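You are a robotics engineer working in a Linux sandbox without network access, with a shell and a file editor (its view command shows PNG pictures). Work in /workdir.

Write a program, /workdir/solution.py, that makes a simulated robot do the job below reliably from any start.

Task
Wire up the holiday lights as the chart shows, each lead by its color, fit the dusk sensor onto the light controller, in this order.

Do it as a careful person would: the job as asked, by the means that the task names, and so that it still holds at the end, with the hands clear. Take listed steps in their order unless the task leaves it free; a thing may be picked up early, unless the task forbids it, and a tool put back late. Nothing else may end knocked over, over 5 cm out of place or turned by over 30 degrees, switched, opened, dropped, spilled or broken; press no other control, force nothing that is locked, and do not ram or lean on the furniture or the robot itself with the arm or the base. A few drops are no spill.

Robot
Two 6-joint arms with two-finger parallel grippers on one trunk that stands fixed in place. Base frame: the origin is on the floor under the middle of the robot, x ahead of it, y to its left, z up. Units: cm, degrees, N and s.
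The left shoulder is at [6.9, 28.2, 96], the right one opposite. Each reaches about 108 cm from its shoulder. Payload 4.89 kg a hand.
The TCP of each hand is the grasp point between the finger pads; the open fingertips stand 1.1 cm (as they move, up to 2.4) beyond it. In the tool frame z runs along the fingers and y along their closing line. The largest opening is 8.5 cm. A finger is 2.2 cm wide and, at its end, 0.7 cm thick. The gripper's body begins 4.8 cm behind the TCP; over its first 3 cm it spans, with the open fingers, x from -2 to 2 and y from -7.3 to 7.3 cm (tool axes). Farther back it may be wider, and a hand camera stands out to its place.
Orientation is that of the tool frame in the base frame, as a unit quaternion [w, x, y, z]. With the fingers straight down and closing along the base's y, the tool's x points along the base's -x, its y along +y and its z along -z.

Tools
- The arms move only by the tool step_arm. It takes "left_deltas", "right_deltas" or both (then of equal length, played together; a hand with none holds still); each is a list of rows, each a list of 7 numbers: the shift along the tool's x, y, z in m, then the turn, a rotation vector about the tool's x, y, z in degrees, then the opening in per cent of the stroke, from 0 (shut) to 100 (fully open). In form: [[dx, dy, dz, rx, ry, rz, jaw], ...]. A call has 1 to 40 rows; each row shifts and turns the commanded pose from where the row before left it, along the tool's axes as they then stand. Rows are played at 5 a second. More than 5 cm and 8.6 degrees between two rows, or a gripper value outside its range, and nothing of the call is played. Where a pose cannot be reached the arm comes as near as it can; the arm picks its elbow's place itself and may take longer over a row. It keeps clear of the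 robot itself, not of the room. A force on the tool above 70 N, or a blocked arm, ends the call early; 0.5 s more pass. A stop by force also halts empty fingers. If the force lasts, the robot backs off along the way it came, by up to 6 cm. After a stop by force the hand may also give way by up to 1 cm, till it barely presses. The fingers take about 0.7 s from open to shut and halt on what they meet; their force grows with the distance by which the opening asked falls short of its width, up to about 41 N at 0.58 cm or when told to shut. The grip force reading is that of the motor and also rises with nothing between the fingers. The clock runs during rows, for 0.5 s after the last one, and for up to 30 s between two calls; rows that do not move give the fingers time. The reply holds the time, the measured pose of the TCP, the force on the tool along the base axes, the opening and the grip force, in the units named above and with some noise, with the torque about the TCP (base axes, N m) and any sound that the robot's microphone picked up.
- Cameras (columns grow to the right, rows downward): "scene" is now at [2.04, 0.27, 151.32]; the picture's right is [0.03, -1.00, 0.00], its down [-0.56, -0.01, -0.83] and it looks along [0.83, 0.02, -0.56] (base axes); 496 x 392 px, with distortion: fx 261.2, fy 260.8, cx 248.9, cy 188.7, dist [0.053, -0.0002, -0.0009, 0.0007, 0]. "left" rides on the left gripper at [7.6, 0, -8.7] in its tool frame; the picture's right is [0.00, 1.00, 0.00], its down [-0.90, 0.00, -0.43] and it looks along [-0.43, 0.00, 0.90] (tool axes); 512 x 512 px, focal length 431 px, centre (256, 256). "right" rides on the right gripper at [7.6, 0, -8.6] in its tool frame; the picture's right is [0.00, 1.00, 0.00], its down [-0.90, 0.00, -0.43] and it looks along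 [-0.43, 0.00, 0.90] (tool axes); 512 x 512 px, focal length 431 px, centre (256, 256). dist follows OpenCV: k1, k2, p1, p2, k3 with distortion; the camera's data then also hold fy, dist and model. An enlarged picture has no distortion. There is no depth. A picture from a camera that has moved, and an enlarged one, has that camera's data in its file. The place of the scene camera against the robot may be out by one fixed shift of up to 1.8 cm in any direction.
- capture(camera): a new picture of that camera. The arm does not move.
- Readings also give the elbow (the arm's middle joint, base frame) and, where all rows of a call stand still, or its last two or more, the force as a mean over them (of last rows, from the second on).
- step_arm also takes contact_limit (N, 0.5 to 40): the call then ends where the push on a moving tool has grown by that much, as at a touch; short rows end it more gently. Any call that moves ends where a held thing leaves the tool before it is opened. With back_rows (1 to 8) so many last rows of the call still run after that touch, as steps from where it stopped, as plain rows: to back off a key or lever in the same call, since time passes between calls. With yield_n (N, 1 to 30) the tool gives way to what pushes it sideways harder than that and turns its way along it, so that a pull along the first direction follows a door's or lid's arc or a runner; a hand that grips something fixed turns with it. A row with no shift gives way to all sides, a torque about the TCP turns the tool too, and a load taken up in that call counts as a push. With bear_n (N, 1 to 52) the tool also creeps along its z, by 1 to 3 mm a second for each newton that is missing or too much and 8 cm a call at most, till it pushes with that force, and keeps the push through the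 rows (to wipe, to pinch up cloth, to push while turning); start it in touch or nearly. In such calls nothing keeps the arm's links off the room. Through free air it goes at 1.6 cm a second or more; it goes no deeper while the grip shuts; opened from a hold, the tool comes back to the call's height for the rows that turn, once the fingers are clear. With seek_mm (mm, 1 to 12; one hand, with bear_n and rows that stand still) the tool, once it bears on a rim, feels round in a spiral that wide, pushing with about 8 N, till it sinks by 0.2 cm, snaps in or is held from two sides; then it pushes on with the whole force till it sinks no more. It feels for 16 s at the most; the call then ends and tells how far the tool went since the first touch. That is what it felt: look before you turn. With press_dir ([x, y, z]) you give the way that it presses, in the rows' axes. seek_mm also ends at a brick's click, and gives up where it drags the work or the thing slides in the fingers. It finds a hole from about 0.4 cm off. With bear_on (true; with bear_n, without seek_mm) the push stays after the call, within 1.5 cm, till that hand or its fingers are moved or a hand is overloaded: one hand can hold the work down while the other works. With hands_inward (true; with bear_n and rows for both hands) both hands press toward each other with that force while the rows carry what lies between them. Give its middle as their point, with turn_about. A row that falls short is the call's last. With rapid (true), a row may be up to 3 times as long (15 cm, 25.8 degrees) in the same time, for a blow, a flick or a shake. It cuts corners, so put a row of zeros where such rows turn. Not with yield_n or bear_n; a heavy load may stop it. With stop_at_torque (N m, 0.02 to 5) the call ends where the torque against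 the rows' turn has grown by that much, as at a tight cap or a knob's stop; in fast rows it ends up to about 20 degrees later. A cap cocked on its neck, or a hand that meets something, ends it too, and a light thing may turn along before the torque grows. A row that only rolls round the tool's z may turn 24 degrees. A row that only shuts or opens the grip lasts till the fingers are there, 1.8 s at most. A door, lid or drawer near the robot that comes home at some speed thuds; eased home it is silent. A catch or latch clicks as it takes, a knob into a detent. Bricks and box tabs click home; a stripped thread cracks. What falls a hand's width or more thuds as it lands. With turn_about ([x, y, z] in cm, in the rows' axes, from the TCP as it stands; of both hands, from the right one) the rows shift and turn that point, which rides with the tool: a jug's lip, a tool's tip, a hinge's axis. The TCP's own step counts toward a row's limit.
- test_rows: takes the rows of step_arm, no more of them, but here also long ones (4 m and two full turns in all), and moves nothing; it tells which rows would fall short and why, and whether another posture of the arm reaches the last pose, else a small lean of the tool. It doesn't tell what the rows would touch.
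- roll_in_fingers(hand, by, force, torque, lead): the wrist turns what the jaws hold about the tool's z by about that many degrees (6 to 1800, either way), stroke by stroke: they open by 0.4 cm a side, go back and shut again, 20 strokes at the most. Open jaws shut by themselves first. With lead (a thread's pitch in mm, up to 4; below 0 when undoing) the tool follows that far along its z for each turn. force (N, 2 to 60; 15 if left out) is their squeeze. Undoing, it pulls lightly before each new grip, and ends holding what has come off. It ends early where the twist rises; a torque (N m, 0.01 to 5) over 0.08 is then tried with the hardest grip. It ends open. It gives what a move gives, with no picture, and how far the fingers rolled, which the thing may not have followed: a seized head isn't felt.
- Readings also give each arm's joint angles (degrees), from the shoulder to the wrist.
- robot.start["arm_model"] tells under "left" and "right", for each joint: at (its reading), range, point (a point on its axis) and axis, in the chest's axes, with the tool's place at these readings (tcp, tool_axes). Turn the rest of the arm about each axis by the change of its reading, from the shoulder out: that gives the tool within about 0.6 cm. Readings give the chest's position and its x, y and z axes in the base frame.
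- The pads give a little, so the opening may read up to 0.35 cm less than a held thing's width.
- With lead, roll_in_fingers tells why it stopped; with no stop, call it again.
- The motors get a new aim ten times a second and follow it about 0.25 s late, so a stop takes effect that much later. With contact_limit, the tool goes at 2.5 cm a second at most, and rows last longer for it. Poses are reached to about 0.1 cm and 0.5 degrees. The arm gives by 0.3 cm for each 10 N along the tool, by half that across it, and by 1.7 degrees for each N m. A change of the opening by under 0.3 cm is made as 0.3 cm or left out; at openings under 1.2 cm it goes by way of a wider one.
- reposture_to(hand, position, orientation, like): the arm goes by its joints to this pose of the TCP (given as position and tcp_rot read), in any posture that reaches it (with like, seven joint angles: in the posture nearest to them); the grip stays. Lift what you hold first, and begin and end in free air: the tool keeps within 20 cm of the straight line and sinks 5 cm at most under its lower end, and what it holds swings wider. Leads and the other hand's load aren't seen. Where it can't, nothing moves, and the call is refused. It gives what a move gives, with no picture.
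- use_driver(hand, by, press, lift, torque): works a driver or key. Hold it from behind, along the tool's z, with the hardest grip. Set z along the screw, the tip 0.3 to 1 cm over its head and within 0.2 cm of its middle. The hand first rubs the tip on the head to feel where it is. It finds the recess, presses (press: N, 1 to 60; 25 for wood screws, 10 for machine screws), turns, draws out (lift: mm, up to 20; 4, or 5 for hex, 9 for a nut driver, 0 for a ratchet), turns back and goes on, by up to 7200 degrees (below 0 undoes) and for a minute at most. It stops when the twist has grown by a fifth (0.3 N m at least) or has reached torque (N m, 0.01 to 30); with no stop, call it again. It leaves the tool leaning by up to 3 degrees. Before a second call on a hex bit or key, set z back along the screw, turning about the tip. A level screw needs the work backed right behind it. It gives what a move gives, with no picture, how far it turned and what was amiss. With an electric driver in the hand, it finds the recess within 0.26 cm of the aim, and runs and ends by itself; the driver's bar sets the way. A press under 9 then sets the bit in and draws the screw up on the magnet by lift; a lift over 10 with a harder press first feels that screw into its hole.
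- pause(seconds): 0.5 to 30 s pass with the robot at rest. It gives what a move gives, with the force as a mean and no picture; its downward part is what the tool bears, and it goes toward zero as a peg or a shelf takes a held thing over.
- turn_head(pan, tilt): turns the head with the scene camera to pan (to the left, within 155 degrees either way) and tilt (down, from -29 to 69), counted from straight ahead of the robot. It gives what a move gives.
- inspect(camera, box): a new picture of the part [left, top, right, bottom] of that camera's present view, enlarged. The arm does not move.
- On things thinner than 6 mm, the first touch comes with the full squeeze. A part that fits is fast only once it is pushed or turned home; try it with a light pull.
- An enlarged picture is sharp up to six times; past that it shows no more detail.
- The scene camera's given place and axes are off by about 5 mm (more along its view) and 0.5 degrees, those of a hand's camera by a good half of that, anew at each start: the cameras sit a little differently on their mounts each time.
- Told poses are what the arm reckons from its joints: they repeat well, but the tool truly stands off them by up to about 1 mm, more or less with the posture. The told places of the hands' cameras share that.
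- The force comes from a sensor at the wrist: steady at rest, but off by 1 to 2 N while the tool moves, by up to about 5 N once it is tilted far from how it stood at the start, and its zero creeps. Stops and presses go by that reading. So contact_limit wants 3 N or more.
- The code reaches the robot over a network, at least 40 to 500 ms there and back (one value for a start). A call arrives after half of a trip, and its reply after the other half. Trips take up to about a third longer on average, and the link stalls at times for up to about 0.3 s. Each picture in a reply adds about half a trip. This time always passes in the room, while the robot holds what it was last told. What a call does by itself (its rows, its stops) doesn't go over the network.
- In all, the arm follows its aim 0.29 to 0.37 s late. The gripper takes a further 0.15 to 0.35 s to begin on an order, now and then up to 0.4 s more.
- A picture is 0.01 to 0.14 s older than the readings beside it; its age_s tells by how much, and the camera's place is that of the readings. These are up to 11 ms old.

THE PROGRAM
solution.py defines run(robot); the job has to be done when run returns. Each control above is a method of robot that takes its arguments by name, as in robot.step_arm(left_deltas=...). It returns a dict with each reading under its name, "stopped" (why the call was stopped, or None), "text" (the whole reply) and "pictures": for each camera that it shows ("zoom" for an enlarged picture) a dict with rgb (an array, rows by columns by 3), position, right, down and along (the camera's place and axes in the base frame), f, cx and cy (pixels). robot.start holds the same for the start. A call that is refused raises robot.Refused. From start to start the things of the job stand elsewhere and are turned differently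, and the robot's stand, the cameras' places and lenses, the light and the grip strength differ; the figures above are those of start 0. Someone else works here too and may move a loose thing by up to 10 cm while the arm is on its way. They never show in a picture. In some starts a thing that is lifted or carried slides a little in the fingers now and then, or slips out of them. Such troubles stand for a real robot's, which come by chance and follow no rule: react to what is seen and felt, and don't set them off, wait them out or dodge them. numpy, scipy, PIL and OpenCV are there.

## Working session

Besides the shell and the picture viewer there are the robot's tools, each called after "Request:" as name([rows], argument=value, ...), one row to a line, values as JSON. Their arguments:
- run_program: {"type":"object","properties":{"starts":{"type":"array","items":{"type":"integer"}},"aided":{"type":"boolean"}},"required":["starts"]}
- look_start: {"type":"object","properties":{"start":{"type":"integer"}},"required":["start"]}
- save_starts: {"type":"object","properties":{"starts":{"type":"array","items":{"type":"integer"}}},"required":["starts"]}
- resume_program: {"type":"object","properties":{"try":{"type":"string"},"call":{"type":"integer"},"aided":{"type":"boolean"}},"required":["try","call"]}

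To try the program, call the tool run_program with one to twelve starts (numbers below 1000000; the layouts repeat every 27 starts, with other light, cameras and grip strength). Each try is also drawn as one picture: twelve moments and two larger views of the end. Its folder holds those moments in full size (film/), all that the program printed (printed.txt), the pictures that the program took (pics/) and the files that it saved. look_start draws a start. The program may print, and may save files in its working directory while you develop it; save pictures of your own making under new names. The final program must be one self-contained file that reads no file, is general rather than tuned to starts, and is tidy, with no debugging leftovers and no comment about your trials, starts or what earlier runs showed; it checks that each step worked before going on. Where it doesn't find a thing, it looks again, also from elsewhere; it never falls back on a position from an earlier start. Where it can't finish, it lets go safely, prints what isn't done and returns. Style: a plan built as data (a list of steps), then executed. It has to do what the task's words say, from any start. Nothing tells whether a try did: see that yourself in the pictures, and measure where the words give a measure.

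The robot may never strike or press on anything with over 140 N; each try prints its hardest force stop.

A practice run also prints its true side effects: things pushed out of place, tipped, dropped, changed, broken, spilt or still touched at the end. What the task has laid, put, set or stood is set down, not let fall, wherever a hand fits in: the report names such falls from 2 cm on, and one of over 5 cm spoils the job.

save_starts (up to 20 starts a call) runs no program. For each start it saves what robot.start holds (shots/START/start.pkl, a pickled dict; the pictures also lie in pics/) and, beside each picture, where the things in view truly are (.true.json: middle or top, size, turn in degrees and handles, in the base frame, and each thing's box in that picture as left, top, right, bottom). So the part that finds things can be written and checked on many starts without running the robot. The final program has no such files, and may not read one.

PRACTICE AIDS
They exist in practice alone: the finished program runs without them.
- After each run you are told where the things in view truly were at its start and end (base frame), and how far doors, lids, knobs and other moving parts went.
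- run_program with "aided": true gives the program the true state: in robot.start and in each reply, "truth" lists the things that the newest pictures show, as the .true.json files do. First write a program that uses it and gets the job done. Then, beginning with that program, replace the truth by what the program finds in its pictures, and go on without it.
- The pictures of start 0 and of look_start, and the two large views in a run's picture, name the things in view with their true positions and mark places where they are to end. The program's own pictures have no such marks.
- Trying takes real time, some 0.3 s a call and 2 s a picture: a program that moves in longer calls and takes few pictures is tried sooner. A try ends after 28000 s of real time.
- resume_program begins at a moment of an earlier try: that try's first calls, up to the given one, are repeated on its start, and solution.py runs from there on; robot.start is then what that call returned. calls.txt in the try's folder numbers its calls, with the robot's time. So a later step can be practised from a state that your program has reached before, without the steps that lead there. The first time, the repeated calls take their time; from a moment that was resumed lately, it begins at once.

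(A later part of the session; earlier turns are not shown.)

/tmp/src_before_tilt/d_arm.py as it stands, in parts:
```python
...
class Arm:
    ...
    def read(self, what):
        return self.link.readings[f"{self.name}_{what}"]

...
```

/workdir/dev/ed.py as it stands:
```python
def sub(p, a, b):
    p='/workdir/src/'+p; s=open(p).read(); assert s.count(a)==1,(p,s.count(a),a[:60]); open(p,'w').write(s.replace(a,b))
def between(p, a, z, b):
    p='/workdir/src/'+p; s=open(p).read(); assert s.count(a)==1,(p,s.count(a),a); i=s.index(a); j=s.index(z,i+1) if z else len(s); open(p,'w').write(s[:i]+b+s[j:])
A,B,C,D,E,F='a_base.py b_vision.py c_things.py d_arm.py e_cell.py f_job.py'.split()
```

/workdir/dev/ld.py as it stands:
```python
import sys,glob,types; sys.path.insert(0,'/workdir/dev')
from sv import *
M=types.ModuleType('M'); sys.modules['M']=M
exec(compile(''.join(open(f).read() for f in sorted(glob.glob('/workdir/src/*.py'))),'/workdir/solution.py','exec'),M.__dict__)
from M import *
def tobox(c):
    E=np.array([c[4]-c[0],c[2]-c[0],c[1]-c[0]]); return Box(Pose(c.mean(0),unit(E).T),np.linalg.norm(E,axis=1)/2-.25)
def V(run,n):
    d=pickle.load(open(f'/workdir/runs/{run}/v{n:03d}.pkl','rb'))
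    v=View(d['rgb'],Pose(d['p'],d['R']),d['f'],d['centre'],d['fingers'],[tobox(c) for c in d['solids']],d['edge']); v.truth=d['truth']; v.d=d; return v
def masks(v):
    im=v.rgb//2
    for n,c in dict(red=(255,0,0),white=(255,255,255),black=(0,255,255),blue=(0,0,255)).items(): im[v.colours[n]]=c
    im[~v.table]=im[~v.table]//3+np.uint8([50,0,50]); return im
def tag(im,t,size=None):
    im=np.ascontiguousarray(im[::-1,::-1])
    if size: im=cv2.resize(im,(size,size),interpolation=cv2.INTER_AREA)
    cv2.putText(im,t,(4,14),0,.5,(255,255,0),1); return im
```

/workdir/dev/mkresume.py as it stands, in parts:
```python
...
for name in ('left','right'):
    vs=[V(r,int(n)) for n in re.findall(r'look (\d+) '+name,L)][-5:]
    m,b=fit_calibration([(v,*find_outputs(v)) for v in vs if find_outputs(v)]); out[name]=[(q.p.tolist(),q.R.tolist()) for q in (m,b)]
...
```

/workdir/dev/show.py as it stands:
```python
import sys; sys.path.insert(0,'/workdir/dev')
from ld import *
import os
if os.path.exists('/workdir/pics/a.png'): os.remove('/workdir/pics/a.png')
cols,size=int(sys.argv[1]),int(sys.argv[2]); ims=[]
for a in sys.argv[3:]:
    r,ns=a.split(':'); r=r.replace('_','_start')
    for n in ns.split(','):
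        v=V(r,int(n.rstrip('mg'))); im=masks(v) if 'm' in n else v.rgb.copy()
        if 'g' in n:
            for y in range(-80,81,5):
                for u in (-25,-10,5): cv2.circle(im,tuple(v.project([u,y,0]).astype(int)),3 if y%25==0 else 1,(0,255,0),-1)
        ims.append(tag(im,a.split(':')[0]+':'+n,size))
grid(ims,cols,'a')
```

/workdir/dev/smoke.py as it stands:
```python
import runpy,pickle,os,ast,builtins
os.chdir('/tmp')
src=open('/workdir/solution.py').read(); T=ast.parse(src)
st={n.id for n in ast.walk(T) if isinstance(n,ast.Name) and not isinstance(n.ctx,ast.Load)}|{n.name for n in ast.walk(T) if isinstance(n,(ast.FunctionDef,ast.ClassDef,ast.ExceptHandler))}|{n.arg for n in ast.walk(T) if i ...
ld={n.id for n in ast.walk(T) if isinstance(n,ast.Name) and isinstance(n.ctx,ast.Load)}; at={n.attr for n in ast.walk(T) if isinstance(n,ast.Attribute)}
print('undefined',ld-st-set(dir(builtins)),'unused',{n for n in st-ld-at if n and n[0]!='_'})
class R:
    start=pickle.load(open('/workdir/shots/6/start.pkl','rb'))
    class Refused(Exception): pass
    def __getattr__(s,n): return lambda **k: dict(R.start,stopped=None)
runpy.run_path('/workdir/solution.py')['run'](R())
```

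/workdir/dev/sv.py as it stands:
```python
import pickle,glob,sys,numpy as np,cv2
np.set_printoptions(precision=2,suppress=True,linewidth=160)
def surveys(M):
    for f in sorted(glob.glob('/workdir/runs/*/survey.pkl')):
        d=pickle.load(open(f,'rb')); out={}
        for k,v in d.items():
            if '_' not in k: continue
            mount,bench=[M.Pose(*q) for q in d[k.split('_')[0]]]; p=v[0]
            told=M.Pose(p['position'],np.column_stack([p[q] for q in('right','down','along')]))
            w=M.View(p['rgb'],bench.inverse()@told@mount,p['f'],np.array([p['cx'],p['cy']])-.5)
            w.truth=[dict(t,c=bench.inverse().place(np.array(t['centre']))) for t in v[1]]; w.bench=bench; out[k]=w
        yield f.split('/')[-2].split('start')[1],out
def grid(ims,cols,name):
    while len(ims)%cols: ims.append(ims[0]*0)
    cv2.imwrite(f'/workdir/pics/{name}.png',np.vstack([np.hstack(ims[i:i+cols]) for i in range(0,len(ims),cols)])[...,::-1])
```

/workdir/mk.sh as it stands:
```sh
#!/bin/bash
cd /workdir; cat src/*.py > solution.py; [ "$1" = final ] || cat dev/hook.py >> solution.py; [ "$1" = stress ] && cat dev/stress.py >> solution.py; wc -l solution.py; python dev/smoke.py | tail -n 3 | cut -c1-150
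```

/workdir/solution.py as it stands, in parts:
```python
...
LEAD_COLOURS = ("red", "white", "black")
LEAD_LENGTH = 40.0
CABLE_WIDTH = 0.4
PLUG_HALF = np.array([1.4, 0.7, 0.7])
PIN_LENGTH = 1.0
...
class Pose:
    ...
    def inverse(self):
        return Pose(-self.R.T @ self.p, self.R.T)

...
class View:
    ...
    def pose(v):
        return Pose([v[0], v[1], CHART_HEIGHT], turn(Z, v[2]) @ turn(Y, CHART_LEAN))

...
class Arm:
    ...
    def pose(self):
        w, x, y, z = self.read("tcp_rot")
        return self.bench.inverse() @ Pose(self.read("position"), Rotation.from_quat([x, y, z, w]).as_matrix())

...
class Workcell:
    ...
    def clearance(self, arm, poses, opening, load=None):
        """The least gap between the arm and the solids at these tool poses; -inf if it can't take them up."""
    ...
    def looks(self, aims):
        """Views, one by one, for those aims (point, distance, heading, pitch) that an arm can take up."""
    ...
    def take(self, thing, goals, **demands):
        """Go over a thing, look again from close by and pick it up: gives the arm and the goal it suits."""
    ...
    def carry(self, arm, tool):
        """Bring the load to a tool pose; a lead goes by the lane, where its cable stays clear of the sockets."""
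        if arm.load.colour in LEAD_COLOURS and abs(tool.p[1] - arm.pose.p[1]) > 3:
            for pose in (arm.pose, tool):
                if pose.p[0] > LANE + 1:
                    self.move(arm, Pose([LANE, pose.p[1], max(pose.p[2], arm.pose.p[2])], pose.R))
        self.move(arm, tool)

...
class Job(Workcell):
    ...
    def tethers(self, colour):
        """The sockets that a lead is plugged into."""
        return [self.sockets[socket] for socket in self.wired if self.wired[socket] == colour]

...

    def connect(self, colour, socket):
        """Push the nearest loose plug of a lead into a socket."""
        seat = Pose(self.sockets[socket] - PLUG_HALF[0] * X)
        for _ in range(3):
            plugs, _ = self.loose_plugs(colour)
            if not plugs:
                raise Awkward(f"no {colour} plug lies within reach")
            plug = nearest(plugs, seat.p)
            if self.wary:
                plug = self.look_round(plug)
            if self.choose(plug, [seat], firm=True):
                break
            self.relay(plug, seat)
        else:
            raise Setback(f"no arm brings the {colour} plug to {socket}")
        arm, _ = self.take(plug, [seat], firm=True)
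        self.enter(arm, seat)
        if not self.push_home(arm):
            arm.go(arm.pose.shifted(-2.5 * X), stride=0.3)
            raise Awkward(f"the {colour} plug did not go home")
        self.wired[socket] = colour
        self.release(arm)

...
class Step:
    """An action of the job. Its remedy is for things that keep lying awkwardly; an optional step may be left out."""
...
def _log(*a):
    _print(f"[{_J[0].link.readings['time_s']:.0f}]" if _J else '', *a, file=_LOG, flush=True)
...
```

```bash
cd /workdir; python dev/sum.py 030 | cut -c1-170
```

```text
030_start1083 ^^ok1 ^ok1 ^^ok1 ^ok1 ^
  !446 v39 black output 3: INJECT slide [ 0.38 -0.    0.33]; NO1 
  !496 v39 black output 3: the black plug did not go home; 
  !543 v43 black output 3: tilted [-20.98 -13.59   0.75] 6; ^ok1 ^ok1 ^NO1 pressTrue
030_start1084 ^^ok1 ^ok1 ^^ok1 ^
  !358 v36 red tree: INJECT slide [-0.29 -0.   -0.41]; ok3 ^^ok1 TUG ^^ok1 ^ok1
030_start1087 ^
  !86 v22 put sensor out of way: INJECT slip [ -3.16 -40.71   7.19]; 
  !92 v22 put sensor out of way: the blue sensor slipped out of the fingers; ^
  !130 v27 white output 2: INJECT slide [ 0.17 -0.   -0.47]; NO1 
  !163 v27 white output 2: the white plug did not go home; 
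  !204 v31 white output 2: tilted [-7.18 16.99  0.98] 6; ^NO4 
  !281 v32 white output 2: the white plug did not go home; 
  !286 v32 white output 2: INJECT slip [-11.     1.88   6.39]; 
  !292 v32 white output 2: the white plug slipped out of the fingers; 
  !300 v33 white output 2: unwind; ^^^ok1 ^ok1 ^^ok1 TUG ^^ok1 ^ok1 ^ok1 ^
  !909 v72 fit dusk sensor: the blue sensor is not seen from close by; + + + + + + +
030_start1088 ^^^ok1 TUG ^
  !260 v32 white star: INJECT slip [-16.31  15.53   4.17]; 
  !267 v32 white star: the white cable slipped out of the fingers; ^ok1 ^^ok1 ^ok1 ^
  !544 v48 draw black free: INJECT slip [ -5.28 -34.96   7.12]; 
  !550 v48 draw black free: the black plug slipped out of the fingers; ^^ok1 ^ok1 ^ok1
030_start1089 ^^ok1 
  !203 v27 white star: INJECT slip [-15.2   26.84   7.08]; 
  !210 v27 white star: the white plug slipped out of the fingers; ^ok1 ^^ok1 ^ok1 ^^ok1 TUG ^
  !644 v50 black cane: INJECT slip [-17.22 -24.24   4.85]; 
  !650 v50 black cane: the black plug slipped out of the fingers; ^ok1 ^ok1
030_start1092 ^ok1 ^ok1 ^^ok1 ^
  !318 v32 red tree: INJECT slip [-4.61 33.49  5.82]; 
  !325 v32 red tree: the red plug slipped out of the fingers; ^ok1 ^^
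  !452 v41 black output 3: INJECT slide [-0.05 -0.    0.5 ]; ok4 TUG ^
  !536 v44 black cane: INJECT slip [-17.88 -27.61   4.17]; 
  !542 v44 black cane: the black cable slipped out of the fingers; ^ok1 ^ok1
030_start1094 ^ok1 ^ok1 ^^ok1 TUG ^^ok1 ^^ok1 ^ok1 ^
  !579 v50 fit dusk sensor: INJECT slip [  9.06 -42.51  10.48]; 
  !585 v50 fit dusk sensor: the blue sensor slipped out of the fingers; 
  !594 v52 fit dusk sensor: no grasp suits the blue sensor; + + + + + +
030_start1095 ^ok1 ^ok1 ^^
  !294 v31 red output 1: INJECT slide [ 0.27 -0.    0.42]; 
  !296 v31 red output 1: INJECT slip [-10.97   9.29   7.15]; 
  !302 v31 red output 1: the red plug slipped out of the fingers; ^ok1 ^ok1 ^^ok1 ^ok1 ^ok1
```

```bash
cd /workdir; grep -n pop runs/0{19,20,21,26,27,30}_*/log.txt | cut -c1-170; awk -F'[][]' '$2>=545 && $2<=652' runs/030_start1089/log.txt | cut -c1-120; grep -v '    \. ' runs/030_start1087/log.txt | tail -n 9;  grep -v '    \. ' runs/030_start1094/log.txt | tail -n 8;  grep -v '    \. ' runs/030_start1089/log.txt | grep -A7 'check the'; python dev/show.py 4 380 030_1087:27,29,71,72 030_1094:51,52 030_1089:59,60
```

```text
[547]     . r 26 [-2.41 -5.99  5.86] hd-0 tilt15 F [-2.9  0.5  0.9] w 1.4  STOP stopped in row 22 (right hand): the forc
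[550]     . r 2 [-2.4  -5.97  5.88] hd-0 tilt14 F [-12.8  -1.5   1.4] w 1.4  
[552]     . r 2 [-2.39 -5.98  5.89] hd-0 tilt14 F [-17.6   0.4   2.1] w 1.4  
[553]     . r 2 [-2.3  -5.98  5.91] hd-0 tilt14 F [-26.2  -3.6   2.6] w 1.4  
[554]     . r 2 [-2.26 -5.97  5.93] hd-0 tilt13 F [-34.7  -2.5   3.6] w 1.4  
[555]     . r 2 [-2.24 -5.97  5.95] hd-0 tilt13 F [-41.3  -3.5   4.7] w 1.4  
[556]     . r 2 [-2.18 -5.96  5.97] hd-0 tilt12 F [-49.3  -4.7   3.9] w 1.4 snap 
[558]     . r 2 [-2.19 -5.98  5.96] hd-0 tilt13 F [-41.4  -1.4   1.7] w 1.4  
[559]     . r 2 [-2.21 -5.99  5.94] hd-0 tilt13 F [-31.8   0.4   0.2] w 1.4  
[560]     . r 2 [-2.23 -5.99  5.92] hd-0 tilt13 F [-23.8   1.3  -1.2] w 1.4  
[562]     . r 2 [-2.29 -6.    5.91] hd-0 tilt14 F [-14.8   3.2  -1.6] w 1.4  
[563]     . r 2 [-2.33 -5.99  5.9 ] hd-0 tilt14 F [-9.7  2.2 -2.3] w 1.4  
[564]     . r 2 [-2.38 -6.02  5.87] hd-0 tilt15 F [-0.   3.4 -4.1] w 1.4  
[565]     . r 2 [-2.38 -6.02  5.87] hd-0 tilt15 F [-0.   3.5 -4.1] w 1.4  
[566]     . r 2 [-2.39 -6.    5.86] hd-0 tilt15 F [-0.7  0.8 -2.5] w 1.4  
[568]     . r 2 [-2.43 -6.    5.86] hd-0 tilt15 F [ 2.   0.8 -3.1] w 1.4  
[568]  push_home True snap [ 2.8  0.9 -3. ]
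[569]     . r 2 [-2.42 -6.01  5.87] hd-0 tilt15 F [-2.9  2.6 -2.1] w 1.4  
[572]     . r 4 [-2.42 -6.01  5.87] hd-0 tilt15 F [-0.7 -0.   0.1] w 2.88  
[574]     . r 8 [-4.2  -6.08 12.64] hd-0 tilt15 F [-0.4  0.4 -0.1] w 2.88  
[574] STEP plug the black lead into cane cpu16
[577]     . r 13 [-21.75 -46.26  29.19] hd-0 tilt8 F [ 0.  -0.1  0.1] w 2.88  
[580]     . r 4 [-21.73 -46.24  29.19] hd-0 tilt8 F [-0.1 -0.   0.2] w 8.52  
[580]   look 46 right
[580]    found black plug [-15.29 -35.76   0.7 ] hd-69 up1 mis0.06
[580]  tug black [-15.29 -35.76   0.7 ]
[583]     . r 9 [-34.98 -20.13  31.11] hd-0 tilt8 F [-0.3 -0.4 -0.8] w 8.52  
[583]   look 47 right
[583]  take black cable [-17.57 -30.33   0.2 ] hd122 up1 mis0.01
[586]     . r 4 [-34.97 -20.15  31.11] hd-0 tilt8 F [-0.1 -0.3 -1. ] w 1.96  
[590]     . r 19 [-16.25 -32.35   9.41] hd122 tilt15 F [-1.4 -0.7  0.5] w 1.96  
[590]   look 48 right
[594]     . r 3 [-16.99 -31.5    4.8 ] hd120 tilt15 F [-2.2 -0.7  1.1] w 1.96  
[597]     . r 13 [-17.4  -30.84   2.79] hd120 tilt15 F [-1.7 -0.1  1.2] w 1.96  
[599]     . r 4 [-17.4  -30.84   2.8 ] hd120 tilt15 F [-1.4 -0.   0.9] w 0.24  
[601]     . r 2 [-17.13 -31.18   4.25] hd120 tilt15 F [-1.7 -0.2  0.5] w 0.24  
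[601]  took right hold [ 0.18 -0.    2.65] goal [-18.9 -20.    0.2] 122
[606]     . r 7 [-18.66 -20.49   4.32] hd122 tilt15 F [-1.9 -0.8  0.6] w 0.24  
[608]     . r 2 [-18.68 -20.42   4.02] hd122 tilt15 F [-1.6 -0.9  0.7] w 0.24  
[610]     . r 8 [-18.59 -20.39   2.81] hd122 tilt15 F [-1.3 -0.1  0.6] w 0.24  
[612]     . r 4 [-18.59 -20.39   2.81] hd122 tilt15 F [-1.3 -0.3  0.5] w 2.04  
[615]     . r 9 [-17.61 -21.93   9.56] hd122 tilt15 F [-1.7 -0.3  0.1] w 2.04  
[619]     . r 18 [-21.58 -20.17  29.11] hd-0 tilt8 F [-0.   0.2 -0.2] w 2.04  
[622]     . r 4 [-21.58 -20.17  29.11] hd-0 tilt8 F [ 0.  -0.1 -0.3] w 8.52  
[622]   look 49 right
[622]    found black plug [-16.13 -25.21   0.7 ] hd-42 up1 mis0.03
[622]  take black plug [-16.13 -25.21   0.7 ] hd-42 up1 mis0.03
[626]     . r 11 [-32.88 -54.94  32.88] hd0 tilt10 F [-0.3  0.6  0.1] w 8.52  
[628]     . l 4 [-32.9   45.14  32.85] hd-0 tilt10 F [-0.8 -0.3  0.7] w 2.88  
[633]     . l 20 [-18.13 -23.47   9.42] hd-42 tilt15 F [-0.6 -0.8  0.8] w 2.88  
[633]   look 50 left
[633]    found black plug [-16.22 -25.22   0.7 ] hd-43 up1 mis0.04
[636]     . l 3 [-17.21 -24.27   4.83] hd-43 tilt15 F [-0.7 -0.9  1.3] w 2.88  
[640]     . l 12 [-16.78 -24.61   2.66] hd-43 tilt15 F [-0.7 -0.9  1.1] w 2.88  
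[642]     . l 4 [-16.79 -24.63   2.67] hd-43 tilt15 F [-0.6 -1.   1.4] w 1.4  
[644]     . l 1 [-17.22 -24.24   4.85] hd-43 tilt15 F [-0.7 -1.1  0.4] w 1.4  
[644] SETBACK INJECT slip [-17.22 -24.24   4.85]
[646]     . l 4 [-17.21 -24.25   4.88] hd-43 tilt15 F [-0.8 -1.4  0.7] w 2.36  
[647]     . l 2 [-17.61 -23.87   6.83] hd-43 tilt15 F [-0.5 -1.3  0.8] w 2.36  
[649]     . l 4 [-17.62 -23.88   6.83] hd-43 tilt15 F [-0.4 -1.1  0.7] w 0.0  
[650]     . l 1 [-17.61 -23.88   6.83] hd-43 tilt15 F [-0.7 -1.2  0.7] w 0.0  
[650] SETBACK the black plug slipped out of the fingers
[650] PRINT plug the black lead into cane: the black plug slipped out of the fingers
[650]  let_go
[652]     . l 4 [-17.62 -23.88   6.83] hd-43 tilt15 F [-0.5 -1.1  0.6] w 2.88  
[1011]    found blue sensor [-13.14 -49.59   1.7 ] hd-80 up0 mis0.32
[1015]   look 98 right
[1015]    found blue sensor [-11.68 -47.73   1.7 ] hd32 up0 mis0.16
[1019]   look 99 right
[1019]    found blue sensor [-11.89 -47.99   1.7 ] hd-62 up0 mis0.49
[1023]   look 100 right
[1023] SETBACK the blue sensor is not seen from close by
[1023] PRINT fit the dusk sensor: the blue sensor is not seen from close by
[1023]  let_go
[621] STEP fit the dusk sensor cpu18
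[623]   look 63 right
[623]    found blue sensor [ 19.54 -37.9    1.7 ] hd-35 up0 mis0.02
[626]   look 64 right
[626]  take blue sensor [ 19.54 -37.9    1.7 ] hd-35 up0 mis0.02
[626] SETBACK no grasp suits the blue sensor
[626] PRINT fit the dusk sensor: no grasp suits the blue sensor
[626]  let_go
[747] STEP check the wiring cpu20
[751]   look 56 left
[753]   look 57 left
[755]   look 58 left
[757]   look 59 left
[759]   look 60 left
[761]   look 61 left
[761] STEP fit the dusk sensor cpu21
```

View /workdir/pics/a.png

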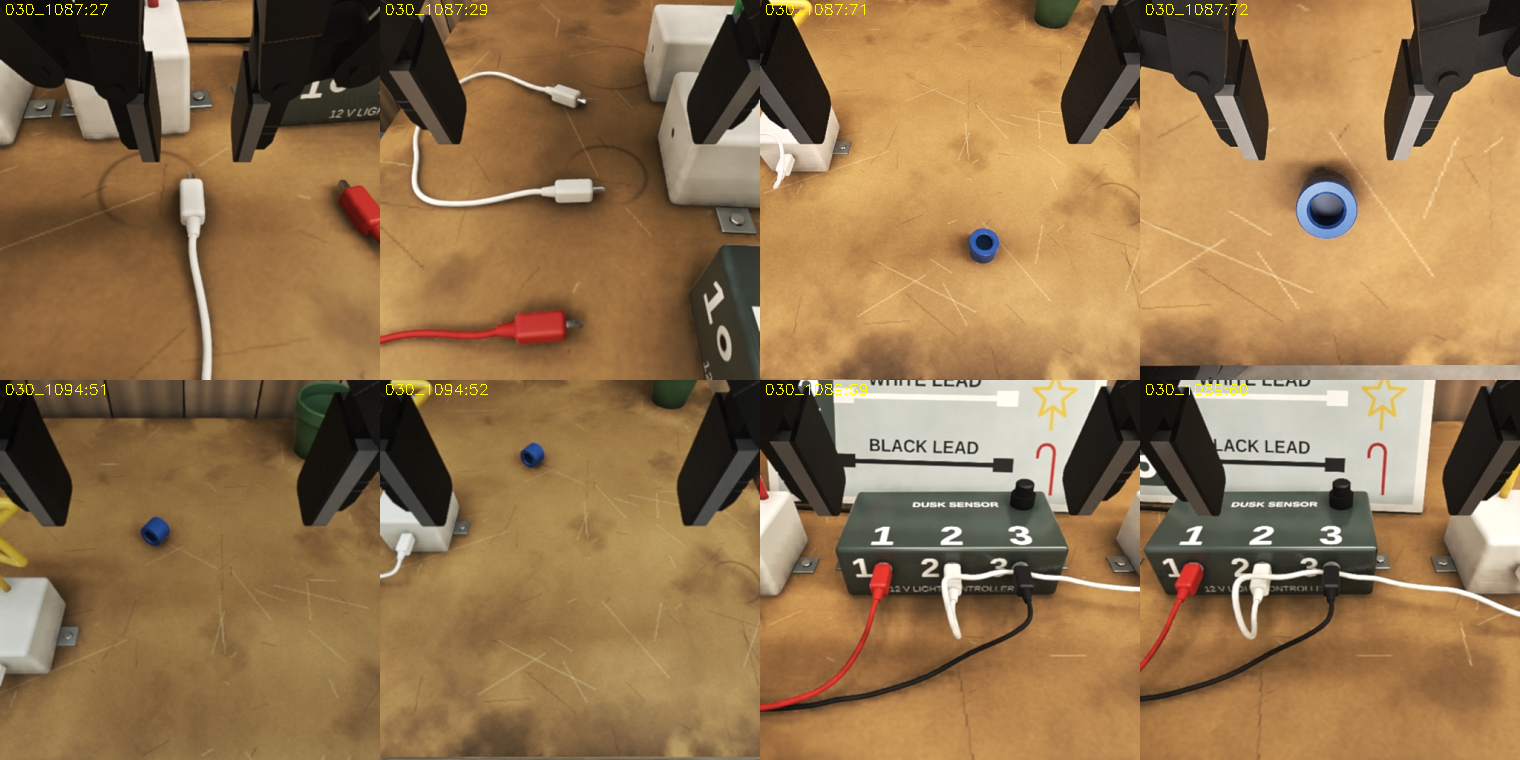

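```bash
cd /workdir; cat > dev/ends.py <<'EOF'
import sys,re; sys.path.insert(0,'/workdir/dev')
from ld import *
ims=[]
for pre in sys.argv[2:]:
    for d in sorted(glob.glob(f'/workdir/runs/{pre}_*')):
        L=open(d+'/log.txt').read().split('STEP check the wiring')
        if len(L)<2: continue
        n=int(re.findall(r'look (\d+)',L[1])[3]); v=V(d.split('/')[-1],n)
        ims.append(cv2.resize(tag(v.rgb[20:320],d[-13:].replace('start','')),(256,150),interpolation=cv2.INTER_AREA))
grid(ims,int(sys.argv[1]),'a')
EOF
python dev/ends.py 6 019 020 026 030
```

```text
(no output)
```

View /workdir/pics/a.png

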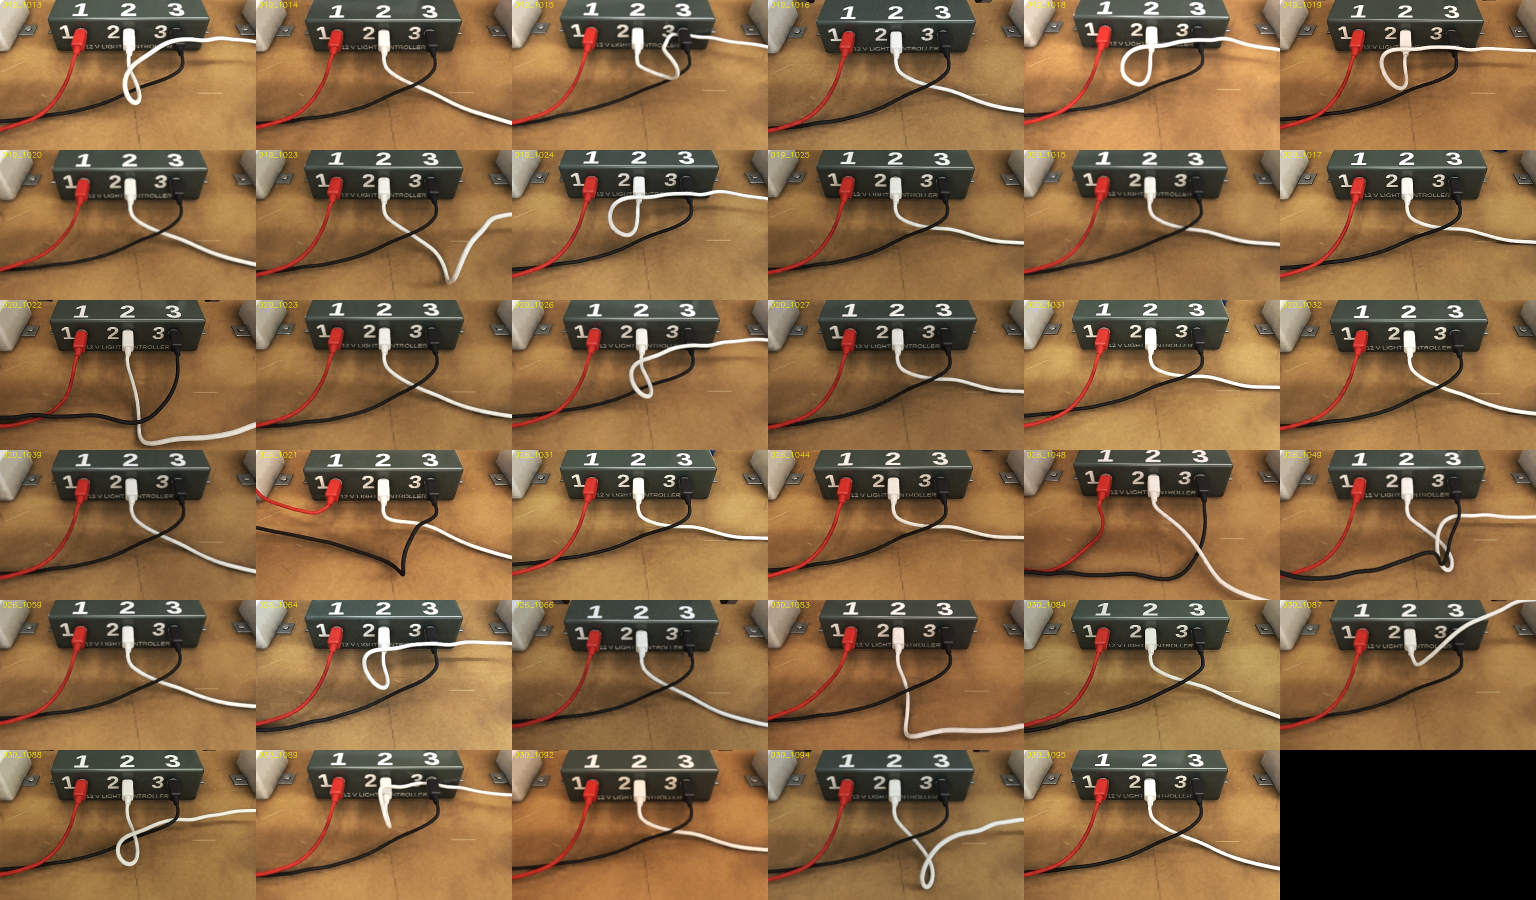

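```bash
cd /workdir; cat > /tmp/e1.py <<'EOF'
from ed import *
sub(F,'''        arm, _ = self.take(plug, [seat], firm=True)
''','''        arm, _ = self.take(plug, [seat], firm=True)
        for tether in self.tethers(colour):
            self.straighten(arm, tether, seat)
''')
sub(F,'''    def connect(self, colour, socket):''','''    def straighten(self, arm, tether, seat):
        """Carry a lead's second plug out till the cable is nearly straight, so that no loop stays before the sockets."""
        far = Pose(tether + (STRETCH[0], STRETCH[1] * np.sign(seat.p[1] - tether[1]), 0)) @ arm.load.pose.inverse()
        if self.clearance(arm, [far], arm.width, arm.load) > 1:
            self.carry(arm, far)

    def connect(self, colour, socket):''')
sub(A,"LEAD_LENGTH = 40.0\n","LEAD_LENGTH = 40.0\nSTRETCH = (-18.0, 26.0)\n")
EOF
cd dev; PYTHONPATH=. python /tmp/e1.py; cd ..; cat > /tmp/x.py <<'EOF'
_pfc = plan_from_chart
def _peek(job):
    _log('STEP check the wiring look 0 look 0 look 0'); list(job.looks([(np.array([-8,-10,0.]), 40, 0, 15)]))
def plan_from_chart(job):
    return _pfc(job)[:4] + [Step('peek', _peek)]
EOF
./mk.sh; cat /tmp/x.py >> solution.py
```

```text
1637 solution.py
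undefined set() unused set()
Not done: calibrate the left hand; calibrate the right hand; survey the bench; m
```

Request:
run_program(starts=[1013,1018,1019,1024,1064,1015], aided=true)

```text
start 1013: the program ran to its end; ended at 210 s after 95 calls; force stops 0; side effects: none; picture: runs/031_start1013/film.png
truly, at the start (base frame, cm): red lead middle [63.9, -7.6, 73.3]; red plug middle [77.2, -3.8, 73.7], turned -120.0 degrees; red plug middle [67.1, -21.1, 73.7], turned -120.0 degrees; white lead middle [60.8, 18.5, 73.2]; white plug middle [71.6, 27.2, 73.7], turned -97.0 degrees; white plug middle [69.0, 7.3, 73.7], turned -97.0 degrees; black lead middle [62.3, -38.4, 73.3]; black plug middle [70.6, -27.4, 73.7], turned -83.0 degrees; black plug middle [72.9, -47.3, 73.7], turned -83.0 degrees; light controller middle [88.0, -10.0, 77.2], turned -90.0 degrees
truly, at the end (base frame, cm): red lead middle [64.5, -8.0, 73.3]; red plug middle [77.2, -3.8, 73.7], turned -120.0 degrees; red plug middle [68.5, -21.5, 73.7], turned -119.0 degrees; white lead middle [72.1, -21.6, 75.3]; white plug middle [81.6, -33.0, 76.8], turned -90.0 degrees; black lead middle [62.3, -38.4, 73.3]; black plug middle [70.6, -27.4, 73.7], turned -83.0 degrees; black plug middle [72.9, -47.3, 73.7], turned -83.0 degrees; light controller middle [88.0, -10.0, 77.2], turned -90.0 degrees
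Done.

start 1018: the program ran to its end; ended at 252 s after 111 calls; force stops 0; side effects: none; picture: runs/031_start1018/film.png
truly, at the start (base frame, cm): red lead middle [62.3, -0.4, 73.3]; red plug middle [70.9, 10.6, 73.7], turned -84.0 degrees; white lead middle [65.3, 16.9, 73.3]; white plug middle [68.9, 30.2, 73.7], turned -62.0 degrees; white plug middle [78.5, 12.6, 73.7], turned -62.0 degrees; black lead middle [63.6, -27.2, 73.3]; black plug middle [72.3, -16.4, 73.7], turned -85.0 degrees; black plug middle [73.9, -36.4, 73.7], turned -85.0 degrees; light controller middle [88.0, 0.0, 77.2], turned -90.0 degrees; dusk sensor middle [93.2, -37.7, 74.4], turned 92.0 degrees
truly, at the end (base frame, cm): red lead middle [63.8, -20.6, 73.6]; red plug middle [65.7, -18.5, 73.7], turned -178.0 degrees; red plug middle [74.1, -10.6, 73.7], turned 111.0 degrees; white lead middle [73.1, -12.7, 75.6]; white plug middle [81.6, -23.0, 76.8], turned -90.0 degrees; black lead middle [63.6, -27.2, 73.3]; black plug middle [73.9, -36.4, 73.7], turned -85.0 degrees; light controller middle [88.0, 0.0, 77.2], turned -90.0 degrees
Done.

start 1019: the program ran to its end; ended at 211 s after 94 calls; force stops 0; side effects: none; picture: runs/031_start1019/film.png
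truly, at the start (base frame, cm): red lead middle [72.3, 11.7, 73.3]; red plug middle [85.0, 17.3, 73.7], turned -113.0 degrees; red plug middle [77.3, -1.2, 73.7], turned -113.0 degrees; white lead middle [71.0, 34.0, 73.3]; white plug middle [78.6, 45.5, 73.7], turned -80.0 degrees; white plug middle [82.2, 25.8, 73.7], turned -80.0 degrees; black lead middle [68.1, -23.4, 73.3]; black plug middle [74.1, -10.9, 73.7], turned -72.0 degrees; black plug middle [80.2, -29.9, 73.7], turned -72.0 degrees; light controller middle [93.0, 5.0, 77.2], turned -90.0 degrees
truly, at the end (base frame, cm): red lead middle [72.3, 11.7, 73.3]; red plug middle [85.0, 17.3, 73.7], turned -113.0 degrees; red plug middle [77.3, -1.2, 73.7], turned -111.0 degrees; white lead middle [77.0, -7.3, 75.4]; white plug middle [86.6, -18.0, 76.8], turned -90.0 degrees; white plug middle [86.5, 4.9, 76.7], turned -89.0 degrees; black lead middle [68.1, -23.4, 73.3]; black plug middle [74.1, -10.9, 73.7], turned -73.0 degrees; black plug middle [80.2, -29.9, 73.7], turned -72.0 degrees; light controller middle [93.0, 5.0, 77.2], turned -90.0 degrees
Done.

start 1024: the program ran to its end; ended at 255 s after 112 calls; force stops 0; side effects: none; picture: runs/031_start1024/film.png
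truly, at the start (base frame, cm): red lead middle [62.1, -3.5, 73.3]; red plug middle [71.1, 7.1, 73.7], turned -87.0 degrees; red plug middle [72.2, -12.9, 73.7], turned -87.0 degrees; white lead middle [67.4, 14.9, 73.3]; white plug middle [75.6, 26.0, 73.7], turned -83.0 degrees; white plug middle [78.2, 6.1, 73.7], turned -83.0 degrees; black lead middle [72.6, -32.9, 73.3]; black plug middle [78.4, -20.3, 73.7], turned -71.0 degrees; black plug middle [84.9, -39.2, 73.7], turned -71.0 degrees; light controller middle [88.0, 0.0, 77.2], turned -90.0 degrees; dusk sensor middle [91.7, -35.4, 74.4], turned -122.0 degrees
truly, at the end (base frame, cm): red lead middle [64.9, -20.9, 73.6]; red plug middle [67.7, -13.3, 74.0], turned 8.0 degrees; red plug middle [72.6, -12.8, 73.7], turned -23.0 degrees; white lead middle [72.6, -12.4, 75.1]; white plug middle [81.5, -23.0, 76.7], turned -90.0 degrees; white plug middle [81.6, 0.0, 76.8], turned -89.0 degrees; black lead middle [72.6, -32.9, 73.3]; black plug middle [78.4, -20.3, 73.7], turned -71.0 degrees; black plug middle [84.9, -39.2, 73.7], turned -71.0 degrees; light controller middle [88.0, 0.0, 77.2], turned -90.0 degrees
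Done.

start 1064: the program ran to its end; ended at 212 s after 93 calls; force stops 0; side effects: none; picture: runs/031_start1064/film.png
truly, at the start (base frame, cm): red lead middle [65.0, 3.0, 73.3]; red plug middle [77.1, 9.7, 73.7], turned -107.0 degrees; red plug middle [71.1, -9.4, 73.7], turned -107.0 degrees; white lead middle [67.0, 32.9, 73.3]; white plug middle [78.7, 40.4, 73.7], turned -104.0 degrees; white plug middle [74.0, 20.9, 73.7], turned -104.0 degrees; black lead middle [66.7, -20.2, 73.3]; black plug middle [78.6, -11.2, 73.7], turned -103.0 degrees; black plug middle [74.2, -30.7, 73.7], turned -103.0 degrees; light controller middle [88.0, 0.0, 77.2], turned -90.0 degrees
truly, at the end (base frame, cm): red lead middle [65.0, 2.9, 73.3]; red plug middle [77.1, 9.7, 73.7], turned -107.0 degrees; white lead middle [73.5, -13.5, 75.0]; white plug middle [81.6, -23.0, 76.8], turned -90.0 degrees; black lead middle [66.7, -20.4, 73.3]; black plug middle [74.2, -30.7, 73.7], turned -103.0 degrees; light controller middle [88.0, 0.0, 77.2], turned -90.0 degrees
Done.

start 1015: the program ran to its end; ended at 266 s after 112 calls; force stops 0; side effects: none; picture: runs/031_start1015/film.png
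truly, at the start (base frame, cm): red lead middle [62.6, -3.8, 73.3]; red plug middle [71.4, 6.9, 73.7], turned -86.0 degrees; red plug middle [72.9, -13.0, 73.7], turned -86.0 degrees; white lead middle [63.7, 26.8, 73.3]; white plug middle [72.8, 37.2, 73.7], turned -88.0 degrees; white plug middle [73.7, 17.3, 73.7], turned -87.0 degrees; black lead middle [64.7, -21.9, 73.3]; black plug middle [79.0, -17.5, 73.7], turned -123.0 degrees; black plug middle [68.0, -34.2, 73.7], turned -123.0 degrees; light controller middle [88.0, 0.0, 77.2], turned -90.0 degrees; dusk sensor middle [75.6, -24.4, 74.4], turned -155.0 degrees
truly, at the end (base frame, cm): red lead middle [62.6, -3.8, 73.3]; red plug middle [71.4, 6.9, 73.7], turned -86.0 degrees; red plug middle [72.9, -13.0, 73.7], turned -86.0 degrees; white lead middle [73.6, -13.2, 74.7]; white plug middle [81.6, -23.0, 76.8], turned -90.0 degrees; white plug middle [81.6, -0.1, 76.8], turned -89.0 degrees; black lead middle [64.7, -21.9, 73.3]; black plug middle [79.0, -17.5, 73.7], turned -123.0 degrees; black plug middle [68.0, -34.2, 73.7], turned -123.0 degrees; light controller middle [88.0, 0.0, 77.2], turned -90.0 degrees
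Done.
```

```bash
cd /workdir; python dev/ends.py 3 031; for d in runs/031_*; do grep -B4 'push \[.*-2[23]\.' $d/log.txt | head -3 | cut -c1-110; done
```

```text
[170]  push [-18.  -26.    3.8]
[170]   look 27 right
[170]    INHAND white plug err [-0.12 -0.05  0.25] tilt90 yaw-90.0
[233]  push [-18.  -26.    3.8]
[233]   look 31 right
[233]    INHAND white plug err [-0.02  0.05  0.01] tilt90 yaw-90.0
[219]  push [-18.  -26.    3.8]
[219]   look 29 right
[219]    INHAND white plug err [-0.13  0.02 -0.  ] tilt90 yaw-90.0
[176]  push [-18.  -26.    3.8]
[176]   look 27 left
[176]    INHAND white plug err [-0.04  0.02  0.03] tilt90 yaw-90.0
[222]  push [-18.  -26.    3.8]
[222]   look 29 right
[222]    INHAND white plug err [-0.    0.03  0.01] tilt93 yaw-90.0
[181]  push [-18.  -26.    3.8]
[181]   look 27 right
[181]    INHAND white plug err [-0.08  0.02 -0.05] tilt89 yaw-90.0
```

View /workdir/pics/a.png

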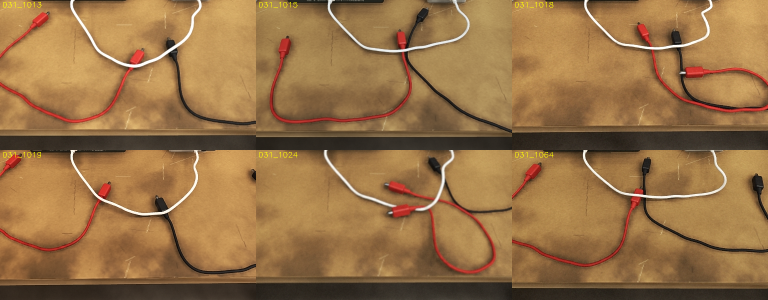

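```bash
cd /workdir; for s in 1018 1024; do grep -v '    \. ' runs/019_start$s/log.txt | grep -A5 'STEP draw the red' | head -6;  grep -v '    \. ' runs/019_start$s/log.txt | grep 'took' | head -4; grep 'took' runs/031_start$s/log.txt; done; python dev/show.py 4 380 031_1018:22,26,28,29 031_1024:22,26,28,29; sed -i 's/^STRETCH = .*/STRETCH = (-11.0, 30.0)/' src/a_base.py; ./mk.sh; cat /tmp/x.py >> solution.py
```

```text
[275] STEP draw the red lead free cpu8
[280]   look 31 right
[280]    found red plug [-14.92  10.89   0.7 ] hd47 up1 mis0.04
[280]    found red plug [-8.52 -4.85  0.7 ] hd62 up1 mis0.10
[286]   look 32 left
[286]  take red plug [-14.92  10.89   0.7 ] hd47 up1 mis0.04
[94]  took left hold [-0.26 -0.    2.17] goal [-12.9  58.    0.7] 75
[140]  took left hold [-0.35 -0.    2.23] goal [-12.9  66.    0.7] 75
[175]  took left hold [-0.24  0.    2.2 ] goal [-1.4  0.   3.8] 0
[233]  took right hold [-0.32  0.    2.24] goal [ -1.4  -22.99   3.8 ] 0
[94]  took left hold [-0.23  0.    2.11] goal [-12.9  58.    0.7] 75
[138]  took left hold [-0.27  0.    2.19] goal [-1.4  0.   3.8] 0
[196]  took right hold [-0.21  0.    2.14] goal [ -1.4  -22.98   3.8 ] 0
[288] STEP draw the red lead free cpu9
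[292]   look 31 right
[292]    found red plug [-15.9    5.31   0.7 ] hd53 up1 mis0.04
[292]    found red plug [-9.38 -6.03  0.7 ] hd88 up1 mis0.12
[298]   look 32 left
[298]  take red plug [-15.9    5.31   0.7 ] hd53 up1 mis0.04
[94]  took left hold [-0.3   0.    2.14] goal [-12.9  54.    0.7] 75
[143]  took left hold [-0.27 -0.    2.14] goal [-12.9  66.    0.7] 75
[182]  took left hold [-0.3  -0.    2.12] goal [-1.4  0.   3.8] 0
[244]  took right hold [-0.22  0.    2.13] goal [ -1.4  -22.97   3.8 ] 0
[95]  took left hold [-0.28  0.    2.13] goal [-12.9  54.    0.7] 75
[140]  took left hold [-0.23 -0.    2.15] goal [-1.4  0.   3.8] 0
[199]  took right hold [-0.28  0.    2.14] goal [ -1.4  -22.98   3.8 ] 0
1637 solution.py
undefined set() unused set()
Not done: calibrate the left hand; calibrate the right hand; survey the bench; m
```

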